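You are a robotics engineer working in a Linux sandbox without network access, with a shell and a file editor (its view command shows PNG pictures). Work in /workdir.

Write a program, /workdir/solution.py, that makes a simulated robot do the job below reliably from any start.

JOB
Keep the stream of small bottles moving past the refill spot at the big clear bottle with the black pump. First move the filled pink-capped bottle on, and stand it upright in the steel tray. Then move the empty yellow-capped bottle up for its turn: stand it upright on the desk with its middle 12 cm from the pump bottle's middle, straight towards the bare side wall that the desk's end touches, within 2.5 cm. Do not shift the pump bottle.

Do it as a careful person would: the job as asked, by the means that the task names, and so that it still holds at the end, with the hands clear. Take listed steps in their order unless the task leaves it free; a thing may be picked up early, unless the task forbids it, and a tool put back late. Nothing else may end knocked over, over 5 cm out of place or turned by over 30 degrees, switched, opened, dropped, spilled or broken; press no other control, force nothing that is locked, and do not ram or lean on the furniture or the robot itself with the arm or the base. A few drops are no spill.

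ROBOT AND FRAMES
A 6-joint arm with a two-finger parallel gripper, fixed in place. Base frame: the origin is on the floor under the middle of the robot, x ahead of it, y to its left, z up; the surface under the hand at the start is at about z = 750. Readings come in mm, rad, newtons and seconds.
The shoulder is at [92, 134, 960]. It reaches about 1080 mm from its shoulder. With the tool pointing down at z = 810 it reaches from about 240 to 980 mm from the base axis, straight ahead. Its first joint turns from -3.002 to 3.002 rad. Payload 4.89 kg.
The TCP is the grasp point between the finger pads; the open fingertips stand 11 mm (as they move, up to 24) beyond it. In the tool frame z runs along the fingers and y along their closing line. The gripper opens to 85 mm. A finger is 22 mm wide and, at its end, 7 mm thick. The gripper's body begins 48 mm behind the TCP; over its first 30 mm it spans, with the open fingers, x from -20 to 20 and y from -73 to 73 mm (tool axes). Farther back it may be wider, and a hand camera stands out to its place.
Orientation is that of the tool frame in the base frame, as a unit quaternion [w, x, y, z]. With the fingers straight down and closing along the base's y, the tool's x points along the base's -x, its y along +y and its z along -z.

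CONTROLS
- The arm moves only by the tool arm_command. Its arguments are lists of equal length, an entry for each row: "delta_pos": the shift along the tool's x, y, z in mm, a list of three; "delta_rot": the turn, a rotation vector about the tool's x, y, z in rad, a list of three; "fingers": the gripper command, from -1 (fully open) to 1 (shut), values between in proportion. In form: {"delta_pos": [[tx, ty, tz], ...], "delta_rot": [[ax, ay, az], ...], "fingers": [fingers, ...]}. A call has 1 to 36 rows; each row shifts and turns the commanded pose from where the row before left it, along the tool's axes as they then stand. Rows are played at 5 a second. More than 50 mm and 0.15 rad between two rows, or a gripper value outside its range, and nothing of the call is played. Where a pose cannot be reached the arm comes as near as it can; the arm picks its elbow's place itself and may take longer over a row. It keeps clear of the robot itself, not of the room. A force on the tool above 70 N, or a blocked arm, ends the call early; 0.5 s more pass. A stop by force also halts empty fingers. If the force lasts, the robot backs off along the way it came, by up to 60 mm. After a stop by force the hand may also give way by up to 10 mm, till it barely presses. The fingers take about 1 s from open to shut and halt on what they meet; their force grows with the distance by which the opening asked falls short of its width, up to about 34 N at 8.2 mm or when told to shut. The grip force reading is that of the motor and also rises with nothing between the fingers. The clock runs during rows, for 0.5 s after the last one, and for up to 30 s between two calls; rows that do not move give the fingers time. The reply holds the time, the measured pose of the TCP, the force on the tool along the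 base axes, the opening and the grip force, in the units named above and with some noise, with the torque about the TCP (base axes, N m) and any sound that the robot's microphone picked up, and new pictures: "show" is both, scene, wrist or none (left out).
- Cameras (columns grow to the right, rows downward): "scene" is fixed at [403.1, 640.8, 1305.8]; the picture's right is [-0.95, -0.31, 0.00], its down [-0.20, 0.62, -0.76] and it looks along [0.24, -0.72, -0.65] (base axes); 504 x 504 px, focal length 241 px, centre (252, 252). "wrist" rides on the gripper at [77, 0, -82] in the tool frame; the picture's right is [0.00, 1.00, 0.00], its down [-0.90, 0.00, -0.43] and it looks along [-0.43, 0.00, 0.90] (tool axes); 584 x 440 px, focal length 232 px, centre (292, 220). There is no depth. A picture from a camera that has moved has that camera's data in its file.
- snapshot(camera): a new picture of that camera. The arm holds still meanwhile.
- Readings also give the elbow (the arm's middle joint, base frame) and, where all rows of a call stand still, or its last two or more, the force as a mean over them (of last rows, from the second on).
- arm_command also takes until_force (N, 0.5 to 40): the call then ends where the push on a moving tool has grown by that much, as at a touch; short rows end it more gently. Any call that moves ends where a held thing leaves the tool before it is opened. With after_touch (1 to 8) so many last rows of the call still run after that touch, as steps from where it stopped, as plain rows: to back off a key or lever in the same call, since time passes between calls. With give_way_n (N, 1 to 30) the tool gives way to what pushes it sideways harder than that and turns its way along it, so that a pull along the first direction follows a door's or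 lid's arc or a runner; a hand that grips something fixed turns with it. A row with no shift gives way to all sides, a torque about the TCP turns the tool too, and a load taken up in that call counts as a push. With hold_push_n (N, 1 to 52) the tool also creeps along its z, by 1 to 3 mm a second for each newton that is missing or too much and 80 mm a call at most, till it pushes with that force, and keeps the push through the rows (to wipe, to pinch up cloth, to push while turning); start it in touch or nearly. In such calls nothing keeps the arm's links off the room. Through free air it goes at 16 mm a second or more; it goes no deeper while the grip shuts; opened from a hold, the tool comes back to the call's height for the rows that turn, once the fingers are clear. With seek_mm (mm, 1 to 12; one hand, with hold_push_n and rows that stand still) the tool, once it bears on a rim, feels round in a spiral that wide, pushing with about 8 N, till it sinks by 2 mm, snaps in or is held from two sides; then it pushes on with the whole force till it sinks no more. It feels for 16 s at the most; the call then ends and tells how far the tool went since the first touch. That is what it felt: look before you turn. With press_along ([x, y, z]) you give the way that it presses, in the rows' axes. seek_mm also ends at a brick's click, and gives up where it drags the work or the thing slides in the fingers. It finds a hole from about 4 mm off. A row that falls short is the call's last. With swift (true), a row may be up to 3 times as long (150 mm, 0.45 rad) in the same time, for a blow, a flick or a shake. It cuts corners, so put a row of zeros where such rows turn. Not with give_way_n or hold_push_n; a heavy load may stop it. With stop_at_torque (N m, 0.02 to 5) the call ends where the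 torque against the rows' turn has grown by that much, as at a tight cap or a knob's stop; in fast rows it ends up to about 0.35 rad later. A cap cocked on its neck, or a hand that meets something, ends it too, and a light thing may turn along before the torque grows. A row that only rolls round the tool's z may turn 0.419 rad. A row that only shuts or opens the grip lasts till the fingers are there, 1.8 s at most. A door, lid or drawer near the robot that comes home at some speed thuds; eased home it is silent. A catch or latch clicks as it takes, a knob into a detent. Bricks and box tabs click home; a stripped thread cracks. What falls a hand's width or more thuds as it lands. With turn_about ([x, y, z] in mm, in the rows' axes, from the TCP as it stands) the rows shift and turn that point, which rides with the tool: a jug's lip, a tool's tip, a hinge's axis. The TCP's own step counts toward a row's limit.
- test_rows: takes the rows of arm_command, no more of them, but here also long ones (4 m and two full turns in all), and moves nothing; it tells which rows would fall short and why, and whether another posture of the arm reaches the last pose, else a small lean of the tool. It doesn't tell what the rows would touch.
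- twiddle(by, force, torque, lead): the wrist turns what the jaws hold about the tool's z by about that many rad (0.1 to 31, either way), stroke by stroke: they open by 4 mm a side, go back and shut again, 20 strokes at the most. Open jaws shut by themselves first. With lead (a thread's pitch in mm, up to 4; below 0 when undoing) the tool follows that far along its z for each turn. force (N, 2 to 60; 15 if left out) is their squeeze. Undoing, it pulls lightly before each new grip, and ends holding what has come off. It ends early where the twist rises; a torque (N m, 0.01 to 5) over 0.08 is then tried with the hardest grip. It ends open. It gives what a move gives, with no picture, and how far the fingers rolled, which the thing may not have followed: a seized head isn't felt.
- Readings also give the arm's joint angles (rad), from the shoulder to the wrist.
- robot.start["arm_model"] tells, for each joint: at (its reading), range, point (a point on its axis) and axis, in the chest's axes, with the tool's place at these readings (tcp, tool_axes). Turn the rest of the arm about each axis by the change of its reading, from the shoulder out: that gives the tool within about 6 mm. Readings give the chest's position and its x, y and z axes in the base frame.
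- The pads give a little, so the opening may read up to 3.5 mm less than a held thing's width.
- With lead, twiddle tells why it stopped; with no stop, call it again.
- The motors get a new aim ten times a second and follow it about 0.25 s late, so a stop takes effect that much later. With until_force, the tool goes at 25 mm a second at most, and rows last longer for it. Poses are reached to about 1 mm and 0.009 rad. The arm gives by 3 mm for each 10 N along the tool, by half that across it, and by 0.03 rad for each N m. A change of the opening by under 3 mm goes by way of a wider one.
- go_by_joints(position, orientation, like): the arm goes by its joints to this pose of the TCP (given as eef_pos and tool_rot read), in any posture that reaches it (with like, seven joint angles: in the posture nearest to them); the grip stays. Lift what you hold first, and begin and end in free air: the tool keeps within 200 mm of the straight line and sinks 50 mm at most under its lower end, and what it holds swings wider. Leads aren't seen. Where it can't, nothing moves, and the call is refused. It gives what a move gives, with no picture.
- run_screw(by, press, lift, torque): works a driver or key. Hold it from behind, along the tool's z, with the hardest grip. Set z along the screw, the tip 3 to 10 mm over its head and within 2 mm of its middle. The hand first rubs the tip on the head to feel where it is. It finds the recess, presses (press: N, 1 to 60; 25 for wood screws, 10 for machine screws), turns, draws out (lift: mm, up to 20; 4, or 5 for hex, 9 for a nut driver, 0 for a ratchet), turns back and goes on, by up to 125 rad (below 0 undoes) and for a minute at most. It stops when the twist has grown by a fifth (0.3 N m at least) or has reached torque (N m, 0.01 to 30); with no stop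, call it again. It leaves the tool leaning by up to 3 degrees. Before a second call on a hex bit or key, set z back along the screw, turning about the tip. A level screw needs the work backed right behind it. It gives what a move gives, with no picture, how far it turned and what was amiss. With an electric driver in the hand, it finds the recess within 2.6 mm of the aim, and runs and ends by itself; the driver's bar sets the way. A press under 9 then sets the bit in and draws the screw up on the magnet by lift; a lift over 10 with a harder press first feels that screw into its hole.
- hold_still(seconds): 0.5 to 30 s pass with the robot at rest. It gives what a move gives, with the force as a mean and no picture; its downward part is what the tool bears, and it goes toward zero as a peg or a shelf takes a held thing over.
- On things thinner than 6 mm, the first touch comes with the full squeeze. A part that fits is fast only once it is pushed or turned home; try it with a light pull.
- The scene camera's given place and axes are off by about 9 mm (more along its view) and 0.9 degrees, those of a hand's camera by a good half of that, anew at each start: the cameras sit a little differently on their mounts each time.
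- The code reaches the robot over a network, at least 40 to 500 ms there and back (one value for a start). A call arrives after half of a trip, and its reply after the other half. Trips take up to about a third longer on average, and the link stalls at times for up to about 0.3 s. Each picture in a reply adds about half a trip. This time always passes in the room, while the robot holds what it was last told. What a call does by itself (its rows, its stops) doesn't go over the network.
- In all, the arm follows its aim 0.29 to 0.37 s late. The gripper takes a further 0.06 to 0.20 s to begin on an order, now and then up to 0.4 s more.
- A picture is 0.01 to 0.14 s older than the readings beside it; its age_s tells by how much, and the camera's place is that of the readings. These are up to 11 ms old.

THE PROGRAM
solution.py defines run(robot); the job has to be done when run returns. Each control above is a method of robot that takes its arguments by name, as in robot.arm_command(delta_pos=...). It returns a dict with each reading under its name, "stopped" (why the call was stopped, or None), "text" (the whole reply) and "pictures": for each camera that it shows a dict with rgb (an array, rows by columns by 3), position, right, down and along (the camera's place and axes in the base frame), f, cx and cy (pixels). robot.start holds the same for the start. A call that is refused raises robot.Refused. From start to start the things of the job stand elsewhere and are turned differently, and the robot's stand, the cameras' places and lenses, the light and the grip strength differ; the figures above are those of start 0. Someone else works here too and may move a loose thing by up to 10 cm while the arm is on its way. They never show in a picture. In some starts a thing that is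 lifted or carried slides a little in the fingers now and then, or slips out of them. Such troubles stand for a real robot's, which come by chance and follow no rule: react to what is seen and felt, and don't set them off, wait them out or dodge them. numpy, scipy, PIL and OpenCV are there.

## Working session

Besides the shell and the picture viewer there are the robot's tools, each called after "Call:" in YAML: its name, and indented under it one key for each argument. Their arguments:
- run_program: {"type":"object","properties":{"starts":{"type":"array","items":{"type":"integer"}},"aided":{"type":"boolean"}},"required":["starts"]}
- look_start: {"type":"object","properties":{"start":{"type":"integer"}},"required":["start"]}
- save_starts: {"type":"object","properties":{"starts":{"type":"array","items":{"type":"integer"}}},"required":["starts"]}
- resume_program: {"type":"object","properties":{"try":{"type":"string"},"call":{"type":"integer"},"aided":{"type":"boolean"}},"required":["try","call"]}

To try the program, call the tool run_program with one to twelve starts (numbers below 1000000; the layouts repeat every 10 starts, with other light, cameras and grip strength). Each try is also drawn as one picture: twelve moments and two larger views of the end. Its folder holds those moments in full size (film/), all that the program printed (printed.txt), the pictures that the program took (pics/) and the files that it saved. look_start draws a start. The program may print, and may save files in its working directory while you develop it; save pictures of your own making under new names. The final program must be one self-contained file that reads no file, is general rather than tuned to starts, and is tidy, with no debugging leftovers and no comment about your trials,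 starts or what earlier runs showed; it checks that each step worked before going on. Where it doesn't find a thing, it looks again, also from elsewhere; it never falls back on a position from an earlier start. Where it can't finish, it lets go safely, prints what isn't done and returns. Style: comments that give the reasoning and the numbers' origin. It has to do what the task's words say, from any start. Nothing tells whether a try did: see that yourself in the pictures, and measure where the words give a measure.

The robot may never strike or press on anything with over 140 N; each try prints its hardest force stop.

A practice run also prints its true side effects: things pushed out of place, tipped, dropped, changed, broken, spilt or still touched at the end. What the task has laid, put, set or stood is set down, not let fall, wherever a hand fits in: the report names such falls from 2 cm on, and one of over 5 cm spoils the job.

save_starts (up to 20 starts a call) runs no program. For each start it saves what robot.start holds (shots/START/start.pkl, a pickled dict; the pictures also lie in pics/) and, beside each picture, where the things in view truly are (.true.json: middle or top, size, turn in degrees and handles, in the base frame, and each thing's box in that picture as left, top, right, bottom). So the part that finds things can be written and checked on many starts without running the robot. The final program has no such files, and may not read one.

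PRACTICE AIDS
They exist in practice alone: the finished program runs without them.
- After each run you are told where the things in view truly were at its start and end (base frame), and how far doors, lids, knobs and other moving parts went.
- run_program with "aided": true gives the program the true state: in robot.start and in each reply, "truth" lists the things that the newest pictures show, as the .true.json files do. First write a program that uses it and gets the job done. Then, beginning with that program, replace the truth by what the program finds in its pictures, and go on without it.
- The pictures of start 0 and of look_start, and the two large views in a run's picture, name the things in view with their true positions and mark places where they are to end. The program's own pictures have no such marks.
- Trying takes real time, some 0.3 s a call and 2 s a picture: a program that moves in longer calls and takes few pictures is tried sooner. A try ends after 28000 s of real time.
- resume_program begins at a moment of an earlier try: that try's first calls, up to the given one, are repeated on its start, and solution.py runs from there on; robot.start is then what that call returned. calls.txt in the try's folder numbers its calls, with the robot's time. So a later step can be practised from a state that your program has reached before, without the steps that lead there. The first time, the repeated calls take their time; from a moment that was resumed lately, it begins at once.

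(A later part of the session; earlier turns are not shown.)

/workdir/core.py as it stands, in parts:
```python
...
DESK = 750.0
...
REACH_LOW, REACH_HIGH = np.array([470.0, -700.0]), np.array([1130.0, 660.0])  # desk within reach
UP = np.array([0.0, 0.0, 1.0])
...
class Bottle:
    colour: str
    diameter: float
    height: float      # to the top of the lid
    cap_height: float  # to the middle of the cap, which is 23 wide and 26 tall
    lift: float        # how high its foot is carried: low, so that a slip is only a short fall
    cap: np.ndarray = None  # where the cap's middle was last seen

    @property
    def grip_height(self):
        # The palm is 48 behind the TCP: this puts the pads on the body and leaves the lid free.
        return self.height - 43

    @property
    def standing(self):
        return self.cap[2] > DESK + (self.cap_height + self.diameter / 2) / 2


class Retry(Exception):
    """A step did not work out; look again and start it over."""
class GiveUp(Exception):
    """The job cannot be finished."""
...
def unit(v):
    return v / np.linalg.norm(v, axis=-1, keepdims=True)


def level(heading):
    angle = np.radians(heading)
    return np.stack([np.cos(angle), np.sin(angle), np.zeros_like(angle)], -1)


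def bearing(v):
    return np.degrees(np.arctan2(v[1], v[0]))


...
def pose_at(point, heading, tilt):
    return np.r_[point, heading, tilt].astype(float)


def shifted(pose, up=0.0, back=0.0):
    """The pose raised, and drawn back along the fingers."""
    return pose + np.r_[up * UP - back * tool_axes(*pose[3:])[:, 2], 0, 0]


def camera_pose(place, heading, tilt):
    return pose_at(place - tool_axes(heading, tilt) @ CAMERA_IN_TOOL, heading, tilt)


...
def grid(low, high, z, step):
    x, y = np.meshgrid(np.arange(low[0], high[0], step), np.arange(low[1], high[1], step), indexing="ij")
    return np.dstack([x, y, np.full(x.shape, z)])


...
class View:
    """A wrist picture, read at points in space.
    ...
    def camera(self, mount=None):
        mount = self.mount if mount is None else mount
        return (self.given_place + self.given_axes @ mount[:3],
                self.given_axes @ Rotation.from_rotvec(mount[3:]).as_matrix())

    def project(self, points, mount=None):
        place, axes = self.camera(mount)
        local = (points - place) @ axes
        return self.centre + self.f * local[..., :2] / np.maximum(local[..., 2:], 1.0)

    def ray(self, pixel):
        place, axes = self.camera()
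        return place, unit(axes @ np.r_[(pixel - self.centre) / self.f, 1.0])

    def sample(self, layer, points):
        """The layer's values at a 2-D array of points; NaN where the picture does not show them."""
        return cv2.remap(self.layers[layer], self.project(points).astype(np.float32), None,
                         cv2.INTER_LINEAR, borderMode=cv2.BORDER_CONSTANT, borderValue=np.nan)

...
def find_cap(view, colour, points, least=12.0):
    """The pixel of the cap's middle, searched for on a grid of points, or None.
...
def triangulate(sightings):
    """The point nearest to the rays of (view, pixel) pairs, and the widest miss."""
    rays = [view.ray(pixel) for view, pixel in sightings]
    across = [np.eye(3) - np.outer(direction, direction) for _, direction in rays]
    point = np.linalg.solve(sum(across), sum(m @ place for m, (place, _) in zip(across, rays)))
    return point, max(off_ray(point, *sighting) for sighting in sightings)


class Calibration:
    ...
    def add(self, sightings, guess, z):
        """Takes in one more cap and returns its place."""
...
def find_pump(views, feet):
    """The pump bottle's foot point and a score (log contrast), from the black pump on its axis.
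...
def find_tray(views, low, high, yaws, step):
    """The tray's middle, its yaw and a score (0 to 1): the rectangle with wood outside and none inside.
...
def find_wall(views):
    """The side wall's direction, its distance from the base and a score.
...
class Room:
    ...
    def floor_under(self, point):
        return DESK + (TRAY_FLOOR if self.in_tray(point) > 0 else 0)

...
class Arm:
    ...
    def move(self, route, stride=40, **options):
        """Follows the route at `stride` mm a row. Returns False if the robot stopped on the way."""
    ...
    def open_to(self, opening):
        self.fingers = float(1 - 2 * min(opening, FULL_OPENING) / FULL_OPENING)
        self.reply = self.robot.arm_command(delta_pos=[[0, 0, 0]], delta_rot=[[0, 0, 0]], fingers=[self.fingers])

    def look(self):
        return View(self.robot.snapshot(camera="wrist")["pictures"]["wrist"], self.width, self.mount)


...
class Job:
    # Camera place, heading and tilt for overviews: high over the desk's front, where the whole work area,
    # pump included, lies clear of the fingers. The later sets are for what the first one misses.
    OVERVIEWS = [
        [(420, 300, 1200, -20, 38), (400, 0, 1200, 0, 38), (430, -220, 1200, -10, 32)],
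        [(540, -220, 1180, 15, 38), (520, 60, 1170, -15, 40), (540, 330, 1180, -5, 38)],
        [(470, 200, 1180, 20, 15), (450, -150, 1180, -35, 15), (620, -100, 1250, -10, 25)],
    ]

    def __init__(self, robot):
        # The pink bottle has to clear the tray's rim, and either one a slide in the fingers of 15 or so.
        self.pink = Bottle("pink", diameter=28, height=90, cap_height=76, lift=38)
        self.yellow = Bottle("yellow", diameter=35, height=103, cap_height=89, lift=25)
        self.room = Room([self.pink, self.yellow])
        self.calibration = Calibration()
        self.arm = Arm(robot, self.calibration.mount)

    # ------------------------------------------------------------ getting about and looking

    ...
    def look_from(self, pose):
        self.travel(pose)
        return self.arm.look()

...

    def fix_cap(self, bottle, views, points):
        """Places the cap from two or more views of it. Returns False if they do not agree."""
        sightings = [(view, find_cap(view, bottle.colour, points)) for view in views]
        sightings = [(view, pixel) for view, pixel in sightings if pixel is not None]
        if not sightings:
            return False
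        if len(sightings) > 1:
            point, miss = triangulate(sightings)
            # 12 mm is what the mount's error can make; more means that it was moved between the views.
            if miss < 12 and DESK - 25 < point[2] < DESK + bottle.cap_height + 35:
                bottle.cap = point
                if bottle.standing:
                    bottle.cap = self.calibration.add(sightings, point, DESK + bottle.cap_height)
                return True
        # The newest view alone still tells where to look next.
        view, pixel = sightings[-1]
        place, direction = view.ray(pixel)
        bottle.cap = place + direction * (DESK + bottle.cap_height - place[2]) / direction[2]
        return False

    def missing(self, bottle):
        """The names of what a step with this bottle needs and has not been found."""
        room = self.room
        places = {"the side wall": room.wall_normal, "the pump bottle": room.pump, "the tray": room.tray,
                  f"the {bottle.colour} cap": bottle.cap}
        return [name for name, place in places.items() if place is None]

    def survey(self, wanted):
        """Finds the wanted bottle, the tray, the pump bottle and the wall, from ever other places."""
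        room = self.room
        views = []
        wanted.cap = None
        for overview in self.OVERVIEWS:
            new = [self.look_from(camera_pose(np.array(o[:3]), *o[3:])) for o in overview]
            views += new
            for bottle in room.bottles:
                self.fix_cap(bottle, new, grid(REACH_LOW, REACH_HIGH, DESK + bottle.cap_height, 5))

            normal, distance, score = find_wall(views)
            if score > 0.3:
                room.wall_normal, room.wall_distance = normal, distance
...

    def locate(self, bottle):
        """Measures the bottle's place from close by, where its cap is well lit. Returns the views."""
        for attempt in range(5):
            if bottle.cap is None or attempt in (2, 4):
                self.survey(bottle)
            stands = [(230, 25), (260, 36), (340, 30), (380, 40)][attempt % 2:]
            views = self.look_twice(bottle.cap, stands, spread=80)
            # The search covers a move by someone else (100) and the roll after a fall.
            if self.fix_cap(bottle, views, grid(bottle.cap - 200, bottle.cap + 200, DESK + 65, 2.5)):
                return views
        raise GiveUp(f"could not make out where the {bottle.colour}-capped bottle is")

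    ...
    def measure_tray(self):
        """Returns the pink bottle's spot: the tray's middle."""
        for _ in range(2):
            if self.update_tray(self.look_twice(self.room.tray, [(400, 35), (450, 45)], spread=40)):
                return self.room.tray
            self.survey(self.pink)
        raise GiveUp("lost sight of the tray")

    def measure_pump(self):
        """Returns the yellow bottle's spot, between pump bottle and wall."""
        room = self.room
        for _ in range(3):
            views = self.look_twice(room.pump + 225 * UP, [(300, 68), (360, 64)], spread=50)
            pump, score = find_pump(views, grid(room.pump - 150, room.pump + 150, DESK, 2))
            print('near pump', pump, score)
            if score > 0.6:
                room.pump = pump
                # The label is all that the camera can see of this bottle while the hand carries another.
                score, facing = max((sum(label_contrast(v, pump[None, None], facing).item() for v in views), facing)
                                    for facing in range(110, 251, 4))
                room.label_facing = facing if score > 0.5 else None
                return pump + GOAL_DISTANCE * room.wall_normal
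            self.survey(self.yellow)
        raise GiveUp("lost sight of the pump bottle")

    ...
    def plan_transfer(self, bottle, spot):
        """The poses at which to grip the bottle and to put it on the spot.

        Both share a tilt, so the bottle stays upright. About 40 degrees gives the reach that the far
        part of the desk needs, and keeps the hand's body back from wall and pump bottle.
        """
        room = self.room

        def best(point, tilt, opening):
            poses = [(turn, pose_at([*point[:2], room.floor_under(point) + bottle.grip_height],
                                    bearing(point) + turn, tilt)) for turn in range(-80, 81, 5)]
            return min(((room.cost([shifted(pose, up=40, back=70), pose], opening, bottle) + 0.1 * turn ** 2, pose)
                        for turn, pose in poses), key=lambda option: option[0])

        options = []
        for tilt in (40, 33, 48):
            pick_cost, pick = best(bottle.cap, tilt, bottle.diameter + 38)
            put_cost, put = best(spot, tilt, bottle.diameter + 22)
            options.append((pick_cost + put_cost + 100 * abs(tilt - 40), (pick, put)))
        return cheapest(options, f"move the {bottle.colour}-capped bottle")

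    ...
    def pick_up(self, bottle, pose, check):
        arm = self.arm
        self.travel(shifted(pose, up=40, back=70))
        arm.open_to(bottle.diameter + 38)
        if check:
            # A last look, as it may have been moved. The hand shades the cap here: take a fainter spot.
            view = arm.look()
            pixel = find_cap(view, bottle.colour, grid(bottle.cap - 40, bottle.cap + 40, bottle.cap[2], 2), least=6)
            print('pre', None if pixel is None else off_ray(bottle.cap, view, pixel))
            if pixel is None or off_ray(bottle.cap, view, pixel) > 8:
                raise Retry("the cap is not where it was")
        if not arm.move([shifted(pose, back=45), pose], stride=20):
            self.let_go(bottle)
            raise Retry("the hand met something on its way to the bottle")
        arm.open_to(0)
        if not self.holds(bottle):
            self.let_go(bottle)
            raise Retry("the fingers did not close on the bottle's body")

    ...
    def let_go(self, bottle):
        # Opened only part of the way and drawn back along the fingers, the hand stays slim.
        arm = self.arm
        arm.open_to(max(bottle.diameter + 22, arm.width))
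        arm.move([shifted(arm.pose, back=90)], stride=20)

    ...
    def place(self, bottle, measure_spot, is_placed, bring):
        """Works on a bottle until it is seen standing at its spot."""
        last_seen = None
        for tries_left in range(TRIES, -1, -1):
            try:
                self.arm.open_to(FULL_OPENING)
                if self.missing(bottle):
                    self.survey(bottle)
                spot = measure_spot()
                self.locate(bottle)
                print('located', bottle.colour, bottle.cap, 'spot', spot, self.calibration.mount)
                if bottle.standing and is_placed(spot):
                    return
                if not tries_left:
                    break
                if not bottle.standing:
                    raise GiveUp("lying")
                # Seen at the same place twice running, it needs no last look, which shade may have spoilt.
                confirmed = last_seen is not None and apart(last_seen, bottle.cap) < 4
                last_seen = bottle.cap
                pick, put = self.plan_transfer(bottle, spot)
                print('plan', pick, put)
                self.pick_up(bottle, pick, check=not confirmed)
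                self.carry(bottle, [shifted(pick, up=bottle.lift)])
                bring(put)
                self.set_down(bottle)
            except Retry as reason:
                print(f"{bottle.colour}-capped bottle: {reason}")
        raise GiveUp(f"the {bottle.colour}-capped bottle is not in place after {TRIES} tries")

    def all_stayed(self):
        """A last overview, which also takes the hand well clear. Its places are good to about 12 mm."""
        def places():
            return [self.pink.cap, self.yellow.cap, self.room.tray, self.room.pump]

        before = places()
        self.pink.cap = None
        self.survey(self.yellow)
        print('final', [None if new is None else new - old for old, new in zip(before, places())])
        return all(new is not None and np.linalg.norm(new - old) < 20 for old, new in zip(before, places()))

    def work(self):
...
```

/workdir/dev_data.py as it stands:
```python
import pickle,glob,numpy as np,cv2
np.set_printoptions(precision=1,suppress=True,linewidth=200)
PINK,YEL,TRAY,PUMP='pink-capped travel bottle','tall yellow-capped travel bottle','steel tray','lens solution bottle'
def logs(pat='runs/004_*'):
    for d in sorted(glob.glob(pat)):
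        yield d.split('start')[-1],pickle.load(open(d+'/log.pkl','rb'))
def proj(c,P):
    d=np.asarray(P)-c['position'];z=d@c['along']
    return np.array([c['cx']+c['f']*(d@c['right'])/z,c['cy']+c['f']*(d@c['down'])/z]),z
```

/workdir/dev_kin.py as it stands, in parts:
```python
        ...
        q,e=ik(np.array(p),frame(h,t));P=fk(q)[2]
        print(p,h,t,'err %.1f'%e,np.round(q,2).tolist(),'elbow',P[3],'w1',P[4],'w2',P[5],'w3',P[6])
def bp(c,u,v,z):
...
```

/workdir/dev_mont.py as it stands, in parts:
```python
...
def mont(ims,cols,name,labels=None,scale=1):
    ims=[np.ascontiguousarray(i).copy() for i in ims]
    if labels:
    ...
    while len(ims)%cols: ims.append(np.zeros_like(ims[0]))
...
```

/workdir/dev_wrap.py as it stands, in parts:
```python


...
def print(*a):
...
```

View /workdir/pics/m.png

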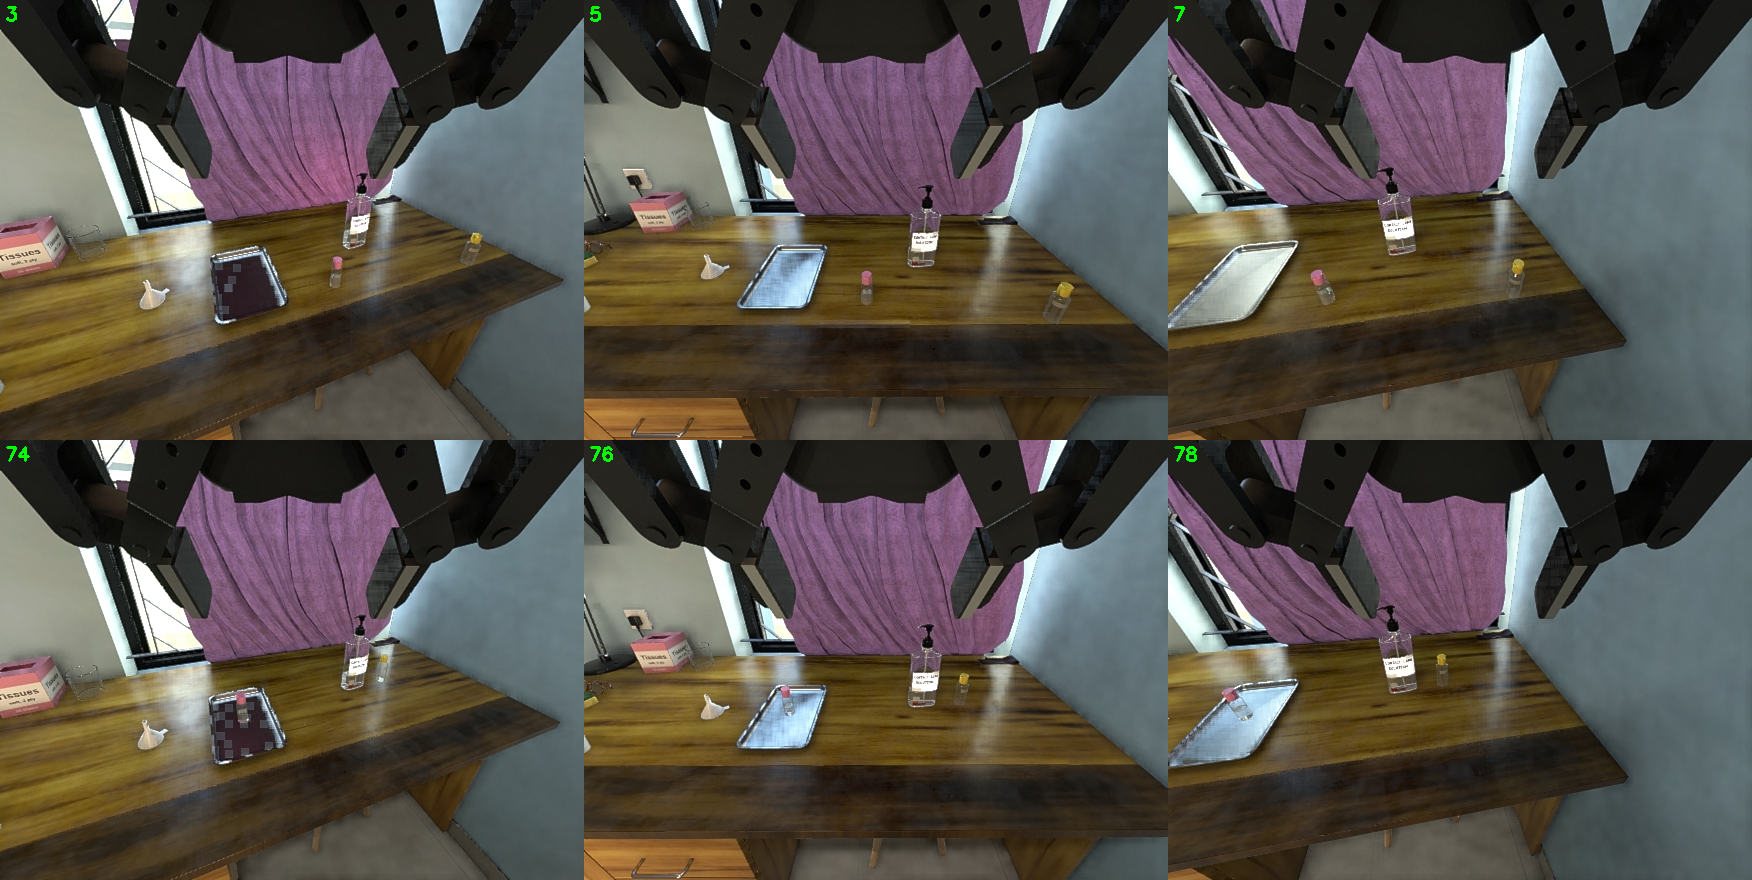

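```bash
cd /workdir && python - <<'E'
s=open('core.py').read()
s=s.replace('''        [(420, 300, 1200, -20, 38), (400, 0, 1200, 0, 38), (430, -220, 1200, -10, 32)],
        [(540, -220, 1180, 15, 38), (520, 60, 1170, -15, 40), (540, 330, 1180, -5, 38)],
''','''        [(400, 300, 1220, -20, 44), (370, 0, 1220, 0, 42), (400, -220, 1220, -10, 40)],
        [(540, -220, 1180, 15, 44), (520, 60, 1170, -15, 46), (540, 330, 1180, -5, 44)],
''')
a=s.index('    def fix_cap(self, bottle, views, points):'); b=s.index('    def locate(self, bottle):')
s=s[:a]+'''    def fix_cap(self, bottle, views, points):
        """Places the cap from the views. Returns how many of them agree on that place."""
        sightings = [(view, find_cap(view, bottle.colour, points)) for view in views]
        sightings = [(view, pixel) for view, pixel in sightings if pixel is not None]
        if not sightings:
            return 0
        if len(sightings) > 1:
            point, miss = triangulate(sightings)
            # 12 mm is what the mount's error can make; more means that it was moved between the views.
            if miss < 12 and DESK - 25 < point[2] < DESK + bottle.cap_height + 35:
                bottle.cap = point
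                if bottle.standing:
                    bottle.cap = self.calibration.add(sightings, point, DESK + bottle.cap_height)
                return len(sightings)
        # The newest view alone still tells where to look next.
        view, pixel = sightings[-1]
        place, direction = view.ray(pixel)
        bottle.cap = place + direction * (DESK + bottle.cap_height - place[2]) / direction[2]
        return 1

    def survey(self, *wanted):
        """Finds the wanted bottles, the tray, the pump bottle and the wall afresh, from ever other places."""
        room = self.room
        missing = {"side wall", "pump bottle", "tray"} | {bottle.name for bottle in wanted}
        views = []
        for overview in self.OVERVIEWS:
            new = [self.look_from(camera_pose(np.array(o[:3]), *o[3:])) for o in overview]
            views += new
            for bottle in room.bottles:
                if self.fix_cap(bottle, new, grid(REACH_LOW, REACH_HIGH, DESK + bottle.cap_height, 5)):
                    missing.discard(bottle.name)

            normal, distance, score = find_wall(views)
            if score > 0.3:
                room.wall_normal, room.wall_distance = normal, distance
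                missing.discard("side wall")
            pump, score = find_pump(new, grid(REACH_LOW, REACH_HIGH, DESK, 4))
            print('survey pump', pump, score)
            if score > 0.2:
                room.pump = pump
                missing.discard("pump bottle")
            tray, yaw, score = find_tray(views, REACH_LOW, REACH_HIGH, range(-90, 90, 6), 8)
            print('survey tray', tray, yaw, score, 'caps', self.pink.cap, self.yellow.cap, missing)
            if score > 0.2:
                room.tray, room.tray_yaw = tray, yaw
                missing.discard("tray")
            if not missing:
                self.surveyed = True
                return
        raise GiveUp("could not find the " + " or the ".join(sorted(missing)))

'''+s[b:]
s=s.replace('''            if self.fix_cap(bottle, views, grid(bottle.cap - 200, bottle.cap + 200, DESK + 65, 2.5)):''','''            if self.fix_cap(bottle, views, grid(bottle.cap - 200, bottle.cap + 200, DESK + 65, 2.5)) > 1:''')
s=s.replace('''could not make out where the {bottle.colour}-capped bottle is''','''could not make out where the {bottle.name} is''')
s=s.replace('''f"move the {bottle.colour}-capped bottle"''','''f"move the {bottle.name}"''')
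s=s.replace('''f"{bottle.colour}-capped bottle: {reason}"''','''f"{bottle.name}: {reason}"''')
s=s.replace('''f"the {bottle.colour}-capped bottle is not in place''','''f"the {bottle.name} is not in place''')
s=s.replace('''    @property
    def grip_height(self):''','''    @property
    def name(self):
        return f"{self.colour}-capped bottle"

    @property
    def grip_height(self):''')
s=s.replace('''                if self.missing(bottle):
                    self.survey(bottle)
''','''                if not self.surveyed:
                    self.survey(bottle)
''')
s=s.replace('''        self.arm = Arm(robot, self.calibration.mount)
''','''        self.arm = Arm(robot, self.calibration.mount)
        self.surveyed = False
''')
s=s.replace('''            self.survey(self.pink)
        raise GiveUp("lost sight of the tray")''','''            self.survey()
        raise GiveUp("lost sight of the tray")''')
s=s.replace('''            self.survey(self.yellow)
        raise GiveUp("lost sight of the pump bottle")''','''            self.survey()
        raise GiveUp("lost sight of the pump bottle")''')
s=s.replace('''        self.pink.cap = None
        self.survey(self.yellow)
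        print('final', [None if new is None else new - old for old, new in zip(before, places())])
        return all(new is not None and np.linalg.norm(new - old) < 20 for old, new in zip(before, places()))
''','''        self.survey(self.pink, self.yellow)
        print('final', [new - old for old, new in zip(before, places())])
        return all(np.linalg.norm(new - old) < 20 for old, new in zip(before, places()))
''')
a=s.index("            # A last look, as it may have been moved."); b=s.index("        if not arm.move([shifted(pose, back=45), pose], stride=20):")
s=s[:a]+'''            # A last look, as it may have been moved. The hand shades the cap's side here: a fainter spot
            # will do, and its middle may seem up to 6 higher.
            view = arm.look()
            pixel = find_cap(view, bottle.colour, grid(bottle.cap - 40, bottle.cap + 40, bottle.cap[2], 2), least=6)
            mm_per_pixel = np.linalg.norm(bottle.cap - view.camera()[0]) / view.f
            print('pre', None if pixel is None else (pixel - view.project(bottle.cap)) * mm_per_pixel)
            if pixel is None or any(np.abs(pixel - view.project(bottle.cap)) * mm_per_pixel > [5, 10]):
                raise Retry("it is not where it was")
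'''+s[b:]
open('core.py','w').write(s)
E
cat > dev_lay.py <<'E'


# ---- practice only: lay bottles down in chosen directions and photograph them
def lay(job, bottle, point, heading):
    arm = job.arm
    job.locate(bottle)
    pick, _ = job.plan_transfer(bottle, bottle.cap)
    pick[4] = 48
    job.pick_up(bottle, pick, False)
    arm.move([shifted(pick, up=70)], stride=20)
    z = job.room.floor_under(np.r_[point, 0]) + bottle.diameter / 2
    arm.move([pose_at([*point, 900], heading, -42 if heading != None else 0)], stride=30)
    arm.move([pose_at([*point, z + 30], heading, -42)], stride=20)
    arm.move([pose_at([*point, z - 3], heading, -42)], stride=4, until_force=3)
    print('DEV laid', arm.pose)
    bottle.cap = np.r_[point + 30 * level(heading)[:2], z]
    job.let_go(bottle)
    arm.move([shifted(arm.pose, up=100)])
    arm.open_to(85)

def run(robot):
    job = Job(robot)
    job.survey(job.pink, job.yellow)
    rng = np.random.default_rng(int(abs(robot.start['eef_pos'][1]) * 10))
    for bottle in (job.yellow, job.pink):
        point = bottle.cap[:2] + [20, 0]
        if bottle is job.yellow: point[1] = max(point[1], -job.room.wall_distance + 220)
        elif rng.random() < .5: point = job.room.tray[:2] - [50, 0]
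        heading = bearing(point) + rng.choice([-1, 1]) * rng.uniform(85, 150)
        if bottle is job.yellow: heading = bearing(point) + rng.uniform(85, 150)
        lay(job, bottle, point, heading)
        job.locate(bottle)
        print('DEV cap', bottle.cap)
E
cat core.py dev_lay.py dev_wrap.py > solution.py
```

```text
(no output)
```

Call:
run_program:
  starts: [30,31,32,34,36,38]
  aided: true

```text
start 30: the program ran to its end; ended at 91 s after 46 calls; force stops 0; side effects: travel pink tipped; travel yellow tipped; picture: runs/008_start30/film.png
truly, at the start (base frame, mm): pink-capped travel bottle middle [700.0, -111.0, 790.0], turned -90.0 degrees; steel tray top [800.0, 119.0, 753.0], turned -2.0 degrees; tall yellow-capped travel bottle middle [600.0, -497.0, 797.0], turned -79.0 degrees; desk top top [860.0, -20.0, 750.0], turned -90.0 degrees; lens solution bottle middle [858.0, -277.0, 856.0], turned -83.0 degrees; bottle cap middle [700.0, -111.0, 824.0], turned -90.0 degrees; steel tray middle [800.0, 119.0, 759.0], turned 0.0 degrees
truly, at the end (base frame, mm): pink-capped travel bottle middle [723.0, -103.0, 764.0], turned 169.0 degrees; steel tray top [800.0, 119.0, 753.0], turned -2.0 degrees; tall yellow-capped travel bottle middle [623.0, -348.0, 768.0], turned 30.0 degrees; desk top top [860.0, -20.0, 750.0], turned -90.0 degrees; lens solution bottle middle [858.0, -277.0, 856.0], turned -83.0 degrees; pink flip lid middle [714.0, -148.0, 764.0], turned to -0.0 degrees (shut 0.0, open 150.0); bottle cap middle [716.0, -136.0, 764.0], turned 169.0 degrees; steel tray middle [800.0, 119.0, 759.0], turned 0.0 degrees
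truly, parts that move: pink flip lid turns from 0 (shut) to 150 (open) degrees: -0 at the start, -0 to -0 on the way, -0 at the end; pump head slides from 0 (shut) to 13 (open) mm: -0 at the start, -0 to -0 on the way, -0 at the end; yellow flip lid turns from 0 (shut) to 150 (open) degrees: -0 at the start, -0 to -0 on the way, -0 at the end
DEV laid [ 619.5 -334.8  774.7  119.8  -42. ]
DEV cap [ 602.2 -311.4  763.6]
DEV laid [ 718.9 -109.2  775.1 -101.4  -41.8]
DEV cap [ 712.9 -138.3  768.2]

start 31: the program ran to its end; ended at 86 s after 46 calls; force stops 0; side effects: travel pink tipped; travel yellow tipped; picture: runs/008_start31/film.png
truly, at the start (base frame, mm): pink-capped travel bottle middle [728.0, 70.0, 790.0], turned -90.0 degrees; steel tray top [828.0, 300.0, 753.0], turned -2.0 degrees; tall yellow-capped travel bottle middle [697.0, -203.0, 797.0], turned 21.0 degrees; lens solution bottle middle [886.0, -96.0, 856.0], turned -83.0 degrees; pink flip lid middle [728.0, 70.0, 837.0], turned to -0.0 degrees (shut 0.0, open 150.0); bottle cap middle [728.0, 70.0, 824.0], turned -90.0 degrees; steel tray middle [828.0, 300.0, 759.0], turned 0.0 degrees
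truly, at the end (base frame, mm): pink-capped travel bottle middle [785.0, 295.0, 768.0], turned 23.0 degrees; steel tray top [828.0, 300.0, 753.0], turned -2.0 degrees; tall yellow-capped travel bottle middle [716.0, -216.0, 768.0], turned 178.0 degrees; desk top top [960.0, -20.0, 750.0], turned -90.0 degrees; lens solution bottle middle [886.0, -96.0, 856.0], turned -83.0 degrees; pink flip lid middle [766.0, 337.0, 768.0], turned to -0.0 degrees (shut 0.0, open 150.0); bottle cap middle [771.0, 326.0, 768.0], turned 23.0 degrees; steel tray middle [828.0, 300.0, 759.0], turned 0.0 degrees; funnel middle [950.0, 529.0, 781.0], turned -50.0 degrees; top desk drawer middle [893.0, 602.0, 614.0], slid to 0.0 (shut 0.0, open 390.0); screw pump middle [886.0, -96.0, 865.0], turned -83.0 degrees
truly, parts that move: pink flip lid turns from 0 (shut) to 150 (open) degrees: -0 at the start, -0 to -0 on the way, -0 at the end; yellow flip lid turns from 0 (shut) to 150 (open) degrees: -0 at the start, -0 to -0 on the way, -0 at the end; pump head slides from 0 (shut) to 13 (open) mm: -0 at the start, -0 to -0 on the way, -0 at the end; top desk drawer slides from 0 (shut) to 390 (open) mm: 0 at the start, 0 to 0 on the way, 0 at the end
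DEV laid [ 721.1 -199.3  774.6   88.4  -42.4]
DEV cap [ 715.3 -171.1  768.5]
DEV laid [780.6 299.8 778.8 113.2 -41.9]
DEV cap [766.9 328.2 771.9]

start 32: the program ran to its end; ended at 91 s after 46 calls; force stops 0; side effects: travel pink tipped; travel yellow tipped; picture: runs/008_start32/film.png
truly, at the start (base frame, mm): pink-capped travel bottle middle [750.0, 188.0, 790.0], turned -90.0 degrees; steel tray top [850.0, 418.0, 753.0], turned -2.0 degrees; tall yellow-capped travel bottle middle [688.0, -88.0, 797.0], turned 161.0 degrees; desk top top [910.0, 30.0, 750.0], turned -90.0 degrees; lens solution bottle middle [908.0, 22.0, 856.0], turned -83.0 degrees; yellow flip lid middle [688.0, -88.0, 850.0], turned to -0.0 degrees (shut 0.0, open 150.0); bottle cap middle [688.0, -88.0, 837.0], turned 161.0 degrees; pink flip lid middle [750.0, 188.0, 837.0], turned to -0.0 degrees (shut 0.0, open 150.0); bottle cap middle [750.0, 188.0, 824.0], turned -90.0 degrees; pump head middle [908.0, 24.0, 998.0], slid to -0.0 (shut 0.0, open 13.0); screw pump middle [908.0, 22.0, 865.0], turned -83.0 degrees
truly, at the end (base frame, mm): pink-capped travel bottle middle [799.0, 429.0, 768.0], turned 167.0 degrees; steel tray top [850.0, 418.0, 753.0], turned -2.0 degrees; tall yellow-capped travel bottle middle [708.0, -93.0, 768.0], turned -165.0 degrees; desk top top [910.0, 30.0, 750.0], turned -90.0 degrees; lens solution bottle middle [908.0, 22.0, 856.0], turned -83.0 degrees; pink flip lid middle [789.0, 384.0, 768.0], turned to -0.0 degrees (shut 0.0, open 150.0); bottle cap middle [792.0, 396.0, 768.0], turned 167.0 degrees; steel tray middle [850.0, 418.0, 759.0], turned 0.0 degrees; funnel middle [900.0, 579.0, 781.0], turned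 -50.0 degrees; screw pump middle [908.0, 22.0, 865.0], turned -83.0 degrees; pump head middle [908.0, 24.0, 998.0], slid to -0.0 (shut 0.0, open 13.0); top desk drawer middle [843.0, 652.0, 614.0], slid to 0.0 (shut 0.0, open 390.0)
truly, parts that move: yellow flip lid turns from 0 (shut) to 150 (open) degrees: -0 at the start, -0 to -0 on the way, -0 at the end; pink flip lid turns from 0 (shut) to 150 (open) degrees: -0 at the start, -0 to -0 on the way, -0 at the end; pump head slides from 0 (shut) to 13 (open) mm: -0 at the start, -0 to -0 on the way, -0 at the end; top desk drawer slides from 0 (shut) to 390 (open) mm: 0 at the start, 0 to 0 on the way, 0 at the end; middle desk drawer slides from 0 (shut) to 390 (open) mm: 0 at the start, 0 to 0 on the way, 0 at the end
DEV laid [705.9 -85.7 774.7 105.4 -42.3]
DEV cap [694.6 -50.1 766.7]
DEV laid [ 796.3  421.1  778.8 -103.1  -42.1]
DEV cap [788.9 394.8 770.6]

start 34: the program ran to its end; ended at 96 s after 46 calls; force stops 0; side effects: travel pink tipped; travel yellow tipped; picture: runs/008_start34/film.png
truly, at the start (base frame, mm): pink-capped travel bottle middle [700.0, -93.0, 790.0], turned -90.0 degrees; steel tray top [800.0, 137.0, 753.0], turned -2.0 degrees; tall yellow-capped travel bottle middle [584.0, -384.0, 797.0], turned -13.0 degrees; desk top top [860.0, -20.0, 750.0], turned -90.0 degrees; lens solution bottle middle [858.0, -259.0, 856.0], turned -83.0 degrees; pink flip lid middle [700.0, -93.0, 837.0], turned to -0.0 degrees (shut 0.0, open 150.0); bottle cap middle [700.0, -93.0, 824.0], turned -90.0 degrees; yellow flip lid middle [584.0, -384.0, 850.0], turned to -0.0 degrees (shut 0.0, open 150.0); bottle cap middle [584.0, -384.0, 837.0], turned -13.0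 degrees
truly, at the end (base frame, mm): pink-capped travel bottle middle [755.0, 138.0, 768.0], turned 175.0 degrees; steel tray top [800.0, 137.0, 753.0], turned -2.0 degrees; tall yellow-capped travel bottle middle [608.0, -347.0, 768.0], turned 158.0 degrees; desk top top [860.0, -20.0, 750.0], turned -90.0 degrees; lens solution bottle middle [858.0, -259.0, 856.0], turned -83.0 degrees; pink flip lid middle [751.0, 92.0, 768.0], turned to -0.0 degrees (shut 0.0, open 150.0); bottle cap middle [752.0, 105.0, 768.0], turned 175.0 degrees; steel tray middle [800.0, 137.0, 759.0], turned 0.0 degrees
truly, parts that move: pink flip lid turns from 0 (shut) to 150 (open) degrees: -0 at the start, -0 to -0 on the way, -0 at the end; yellow flip lid turns from 0 (shut) to 150 (open) degrees: -0 at the start, -0 to -0 on the way, -0 at the end; pump head slides from 0 (shut) to 13 (open) mm: -0 at the start, -0 to -0 on the way, -0 at the end
DEV laid [ 605.8 -331.8  774.6   69.1  -42.1]
DEV cap [ 622.5 -306.   767.8]
DEV laid [748.6 132.6 778.9 -95.  -42.3]
DEV cap [748.6 101.8 772.1]

start 36: the program ran to its end; ended at 92 s after 46 calls; force stops 0; side effects: travel pink tipped; travel yellow tipped; picture: runs/008_start36/film.png
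truly, at the start (base frame, mm): pink-capped travel bottle middle [750.0, 87.0, 790.0], turned -90.0 degrees; steel tray top [850.0, 317.0, 753.0], turned -2.0 degrees; tall yellow-capped travel bottle middle [699.0, -253.0, 797.0], turned 162.0 degrees; desk top top [910.0, -70.0, 750.0], turned -90.0 degrees; lens solution bottle middle [908.0, -79.0, 856.0], turned -83.0 degrees; yellow flip lid middle [699.0, -253.0, 850.0], turned to -0.0 degrees (shut 0.0, open 150.0); bottle cap middle [699.0, -253.0, 837.0], turned 162.0 degrees; pump head middle [908.0, -77.0, 998.0], slid to -0.0 (shut 0.0, open 13.0); screw pump middle [908.0, -79.0, 865.0], turned -83.0 degrees; pink flip lid middle [750.0, 87.0, 837.0], turned to -0.0 degrees (shut 0.0, open 150.0); bottle cap middle [750.0, 87.0, 824.0], turned -90.0 degrees
truly, at the end (base frame, mm): pink-capped travel bottle middle [810.0, 314.0, 768.0], turned 46.0 degrees; steel tray top [850.0, 317.0, 753.0], turned -2.0 degrees; tall yellow-capped travel bottle middle [721.0, -264.0, 768.0], turned 7.0 degrees; desk top top [910.0, -70.0, 750.0], turned -90.0 degrees; lens solution bottle middle [908.0, -79.0, 856.0], turned -83.0 degrees; pink flip lid middle [777.0, 346.0, 768.0], turned to -0.0 degrees (shut 0.0, open 150.0); bottle cap middle [786.0, 337.0, 768.0], turned 46.0 degrees; steel tray middle [850.0, 317.0, 759.0], turned 0.0 degrees; funnel middle [900.0, 479.0, 781.0], turned -50.0 degrees; measuring beaker middle [750.0, 720.0, 781.0], turned -90.0 degrees
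truly, parts that move: yellow flip lid turns from 0 (shut) to 150 (open) degrees: -0 at the start, -0 to -0 on the way, -0 at the end; pump head slides from 0 (shut) to 13 (open) mm: -0 at the start, -0 to -0 on the way, -0 at the end; pink flip lid turns from 0 (shut) to 150 (open) degrees: -0 at the start, -0 to -0 on the way, -0 at the end; middle desk drawer slides from 0 (shut) to 390 (open) mm: 0 at the start, 0 to 0 on the way, 0 at the end
DEV laid [ 722.9 -251.8  774.6   97.5  -41.8]
DEV cap [ 714.9 -220.3  766. ]
DEV laid [803.6 317.1 779.  135.7 -42.1]
DEV cap [783.4 339.3 767. ]

start 38: the program ran to its end; ended at 96 s after 46 calls; force stops 0; side effects: travel pink tipped; travel yellow tipped; picture: runs/008_start38/film.png
truly, at the start (base frame, mm): pink-capped travel bottle middle [700.0, 80.0, 790.0], turned -90.0 degrees; steel tray top [800.0, 310.0, 753.0], turned -2.0 degrees; tall yellow-capped travel bottle middle [663.0, -371.0, 797.0], turned 3.0 degrees; desk top top [860.0, 30.0, 750.0], turned -90.0 degrees; lens solution bottle middle [858.0, -86.0, 856.0], turned -83.0 degrees; pink flip lid middle [700.0, 80.0, 837.0], turned to -0.0 degrees (shut 0.0, open 150.0); bottle cap middle [700.0, 80.0, 824.0], turned -90.0 degrees; pump head middle [858.0, -84.0, 998.0], slid to -0.0 (shut 0.0, open 13.0); screw pump middle [858.0, -86.0, 865.0], turned -83.0 degrees; steel tray middle [800.0, 310.0, 759.0], turned 0.0 degrees
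truly, at the end (base frame, mm): pink-capped travel bottle middle [749.0, 314.0, 768.0], turned 158.0 degrees; steel tray top [800.0, 310.0, 753.0], turned -2.0 degrees; tall yellow-capped travel bottle middle [690.0, -297.0, 768.0], turned -165.0 degrees; desk top top [860.0, 30.0, 750.0], turned -90.0 degrees; lens solution bottle middle [858.0, -86.0, 856.0], turned -83.0 degrees; pink flip lid middle [732.0, 271.0, 768.0], turned to -0.0 degrees (shut 0.0, open 150.0); bottle cap middle [737.0, 283.0, 768.0], turned 158.0 degrees; steel tray middle [800.0, 310.0, 759.0], turned 0.0 degrees; funnel middle [850.0, 579.0, 781.0], turned -50.0 degrees; screw pump middle [858.0, -86.0, 865.0], turned -83.0 degrees
truly, parts that move: pink flip lid turns from 0 (shut) to 150 (open) degrees: -0 at the start, -0 to -0 on the way, -0 at the end; pump head slides from 0 (shut) to 13 (open) mm: -0 at the start, -0 to -0 on the way, -0 at the end; yellow flip lid turns from 0 (shut) to 150 (open) degrees: -0 at the start, -0 to -0 on the way, -0 at the end
DEV laid [ 683.3 -282.2  774.6  104.4  -42. ]
DEV cap [ 677.8 -254.9  764.8]
DEV laid [ 747.6  308.6  779.  -112.4  -42.1]
DEV cap [735.  280.5 766.8]
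```

```bash
cd /workdir && cat > dev_lying_data.py <<'E'
import pickle,numpy as np,glob,re
from core import *
from dev_data import PINK,YEL
def cases(pat='runs/008_*'):
    for d in sorted(glob.glob(pat)):
        L=pickle.load(open(d+'/calls.pkl','rb'))
        ends=[int(re.match(r'\[(\d+)\]',l).group(1)) for l in open(d+'/dev.txt') if 'DEV cap' in l]
        for e,nm,col in zip(ends,(YEL,PINK),('yellow','pink')):
            reps=[L[e-3]['rep'],L[e-1]['rep']]
            tr=reps[1]['truth']
            tr=tr if isinstance(tr,dict) else {t['name']:t for t in tr}
            yield d,col,[r['pictures']['wrist'] for r in reps],np.array(tr[nm]['centre']),np.array(tr[col+' flip lid']['centre'])
if __name__=='__main__':
    from dev_mont import mont
    ims=[];lab=[]
    for d,col,pics,c,lid in cases():
        for p in pics:
            v=View(p,85,np.zeros(6));pts=grid(c-100,c+100,c[2],0.8)
            ims.append(cv2.remap(p['rgb'],v.project(pts).astype(np.float32),None,cv2.INTER_CUBIC)[:250,:250]);lab.append(d[-2:])
    mont(ims,8,'pics/m.png',lab,0.95)
E
python dev_lying_data.py
```

```text
(no output)
```

View /workdir/pics/m.png

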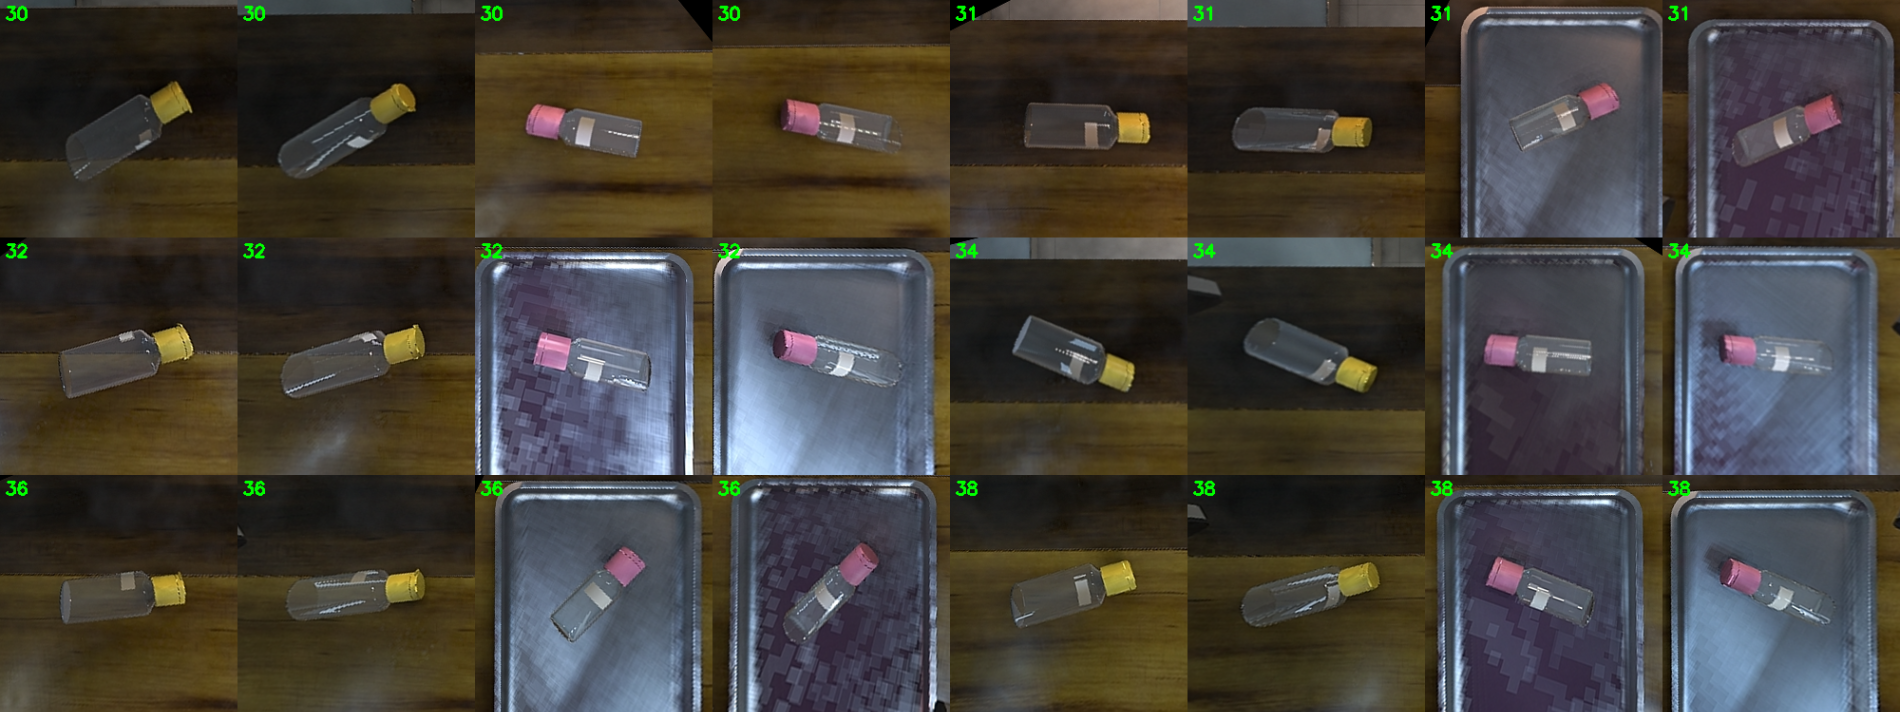

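```bash
cd /workdir && cat > dev_t9.py <<'E'
from dev_lying_data import *
np.set_printoptions(precision=2,suppress=True)
def find_body(views, bottle):
    headings = np.arange(0, 360, 2.0)
    along = np.arange(22, bottle.cap_height - 5, 2.0)
    axis = level(headings)[:, None]
    fits = []
    for shift in np.arange(-4, 4.1, 1):
        spine = np.r_[bottle.cap[:2], bottle.cap[2]] - along[:, None] * axis + shift * np.cross(UP, axis)
        score = 0
        for view in views:
            out = unit(np.cross(axis, spine - view.camera()[0]))
            def edge(side):
                inner, outer = (view.sample("white", spine + side * (bottle.diameter / 2 + d) * out) for d in (-1.5, 2))
                return np.nan_to_num(np.minimum(np.abs(inner - outer), 0.15)).mean(axis=1)
            score = score + np.sqrt(edge(-1) * edge(1))
        fits.append(score)
    fits=np.array(fits)
    return headings,fits
for d,col,pics,c,lid in cases():
    b=Bottle("pink",28,90,76,38) if col=='pink' else Bottle("yellow",35,103,89,25)
    t=open(d+'/dev.txt').read().split('\n')
    caps=[np.array(l.split('[')[-1].strip(']').split(),float) for l in t if 'DEV cap' in l]
    # mount from this run is not logged: fit a shift-only stand-in by using the given camera
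    views=[View(p,85,np.zeros(6)) for p in pics]
    S=[(v,find_cap(v,col,grid(c-200,c+200,DESK+65,2.5))) for v in views]
    b.cap,miss=triangulate(S)
    h,f=find_body(views,b);m=f.max(axis=0);i=m.argmax();T=bearing(lid-c)
    far=np.abs((h-T+180)%360-180)>20
    print(d[-2:],col,'miss %.1f'%miss,'err %.1f'%((h[i]-T+180)%360-180),'shift',f[:,i].argmax()-4,'score %.2f other %.2f'%(m[~far].max(),m[far].max()))
E
python dev_t9.py
```

```text
30 yellow miss 2.3 err 0.5 shift 0 score 0.28 other 0.16
30 pink miss 2.8 err -12.7 shift 3 score 0.22 other 0.20
31 yellow miss 2.9 err 0.2 shift -3 score 0.20 other 0.17
31 pink miss 2.5 err -8.3 shift -2 score 0.17 other 0.16
32 yellow miss 0.7 err -1.4 shift -1 score 0.30 other 0.18
32 pink miss 0.5 err -1.5 shift -1 score 0.27 other 0.16
34 yellow miss 0.4 err -1.8 shift -2 score 0.30 other 0.18
34 pink miss 0.0 err -1.0 shift 0 score 0.29 other 0.18
36 yellow miss 1.1 err -0.6 shift -1 score 0.30 other 0.17
36 pink miss 1.1 err 0.1 shift 0 score 0.24 other 0.15
38 yellow miss 0.1 err -1.4 shift -2 score 0.30 other 0.22
38 pink miss 0.1 err -0.4 shift 0 score 0.27 other 0.16
```

```bash
cd /workdir && cat > dev_t9.py <<'E'
from dev_lying_data import *
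import itertools
np.set_printoptions(precision=2,suppress=True,linewidth=200)
def find_body(views, bottle, clip, mode, ds):
    headings = np.arange(0, 360, 2.0)
    along = np.linspace(22, bottle.cap_height - 5, 24)
    axis = level(headings)[:, None]
    total = 0
    for view in views:
        fits = []
        for shift in np.arange(-3, 3.1, 1):
            spine = bottle.cap - along[:, None] * axis + shift * np.cross(UP, axis)
            out = unit(np.cross(axis, spine - view.camera()[0]))
            def edge(side):
                inner, outer = (view.sample("white", spine + side * (bottle.diameter / 2 + d) * out) for d in ds)
                d=np.nan_to_num(np.clip(inner - outer,-clip,clip))
                if mode==0: return np.abs(d).mean(axis=1)
                if mode==1: return np.abs(d.reshape(len(d),3,-1).mean(axis=2)).mean(axis=1)
                if mode==2: return np.abs(d.mean(axis=1))
                if mode==3: return np.maximum(d.mean(axis=1),0)
            fits.append(np.sqrt(edge(-1) * edge(1)))
        total=total+np.max(fits,axis=0)
    return headings,total/clip/2
C=[]
for d,col,pics,c,lid in cases():
    b=Bottle("pink",28,90,76,38) if col=='pink' else Bottle("yellow",35,103,89,25)
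    views=[View(p,85,np.zeros(6)) for p in pics]
    S=[(v,find_cap(v,col,grid(c-200,c+200,DESK+65,2.5))) for v in views]
    b.cap,miss=triangulate(S);C.append((b,views,bearing(lid-c)))
for clip,mode,ds in itertools.product((.15,.4),(0,1,2,3),((-1.5,2),(-2.5,2.5))):
    e=[];r=[]
    for b,views,T in C:
        h,m=find_body(views,b,clip,mode,ds);i=m.argmax();far=np.abs((h-T+180)%360-180)>20
        e.append((h[i]-T+180)%360-180);r.append(m[~far].max()/m[far].max())
    print(clip,mode,ds,np.round(e).astype(int),np.round(r,1))
E
python dev_t9.py
```

```text
0.15 0 (-1.5, 2) [ 1 -1  0 -2 -1 -1 -2 -1 -1  0 -1  0] [1.8 1.5 1.4 1.2 1.6 1.8 1.6 1.5 1.6 1.6 1.3 1.7]
0.15 0 (-2.5, 2.5) [-1 -1  0 -2 -3 -3 -2  1 -3  2 -3  2] [1.5 1.3 1.5 1.4 1.4 1.5 1.5 1.4 1.5 1.5 1.2 1.5]
0.15 1 (-1.5, 2) [ 1 -1  0 -2 -1 -1 -2 -1 -1  0 -1  0] [2.1 1.9 1.7 1.5 1.7 2.5 2.2 2.4 2.1 1.9 1.4 2.3]
0.15 1 (-2.5, 2.5) [-1 -1  0 -2 -3 -3 -2  1 -3  2 -3 -2] [1.8 1.5 1.7 1.9 1.6 2.1 1.8 2.3 1.6 1.6 1.3 1.9]
0.15 2 (-1.5, 2) [ 1 -1  0 -2 -1 -1 -2 -1 -1 -2 -1  0] [3.2 2.  1.8 1.8 1.7 3.4 3.1 3.6 2.2 2.1 1.6 2.5]
0.15 2 (-2.5, 2.5) [-1 -1  0 -2 -3 -3 -2  1 -3  2 -3 -2] [2.6 2.  1.8 2.  1.7 2.8 2.5 3.  1.6 1.8 1.3 2. ]
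0.15 3 (-1.5, 2) [ 1 -1  0 -2 -1 -1 -2 -1 -1  2 -1  0] [4.7 4.5 1.8 2.5 2.9 4.8 4.7 5.1 2.8 3.7 1.7 5.1]
0.15 3 (-2.5, 2.5) [-1 -1  0 -2 -3 -3 -2  1 -3  2 -3 -2] [4.4 3.9 1.8 2.9 2.7 4.3 4.  3.9 2.2 4.2 1.5 5.2]
0.4 0 (-1.5, 2) [ 1  1  2 -8 -1  1 -2 -1 -1  2 -1  0] [4.1 2.6 1.9 1.  3.6 2.6 3.  2.  3.6 2.2 2.8 2.4]
0.4 0 (-2.5, 2.5) [ 1  1  0 -2 -1 -1 -2  1  1 -2  1  2] [3.4 2.2 3.  1.7 3.  2.2 2.7 1.7 2.9 2.  2.5 2. ]
0.4 1 (-1.5, 2) [ 1  1  2 -2 -1  1 -2 -1 -1  2 -1  0] [5.2 3.2 2.2 1.4 3.7 3.6 4.1 3.4 4.2 2.5 3.  3.3]
0.4 1 (-2.5, 2.5) [ 1  1  0 -2 -1 -1 -2  1  1 -2  1  2] [4.1 2.6 3.3 2.4 3.3 3.4 3.9 2.9 3.2 2.3 2.6 2.5]
0.4 2 (-1.5, 2) [ 1  1  2 -2 -1  1 -2 -1 -1  2 -1  0] [7.2 3.4 2.4 1.9 3.9 5.1 7.1 5.6 4.6 2.9 3.2 3.5]
0.4 2 (-2.5, 2.5) [ 1  1  0 -2 -1 -1 -2  1  1  2  1  2] [6.  2.9 3.7 3.1 3.5 4.1 5.  5.2 3.7 2.5 2.6 2.6]
0.4 3 (-1.5, 2) [ 1  1  0 -2 -1  1 -2 -1 -1  2 -1  0] [10.8  7.7  2.1  2.3  6.1  7.2 11.7  6.1  6.7  5.6  3.5  6.1]
0.4 3 (-2.5, 2.5) [ 1  1  0 -2 -1 -1 -2  1  1  2  1  2] [9.9 6.5 3.7 3.8 5.5 6.1 9.4 6.2 4.9 5.2 3.  5.1]
```

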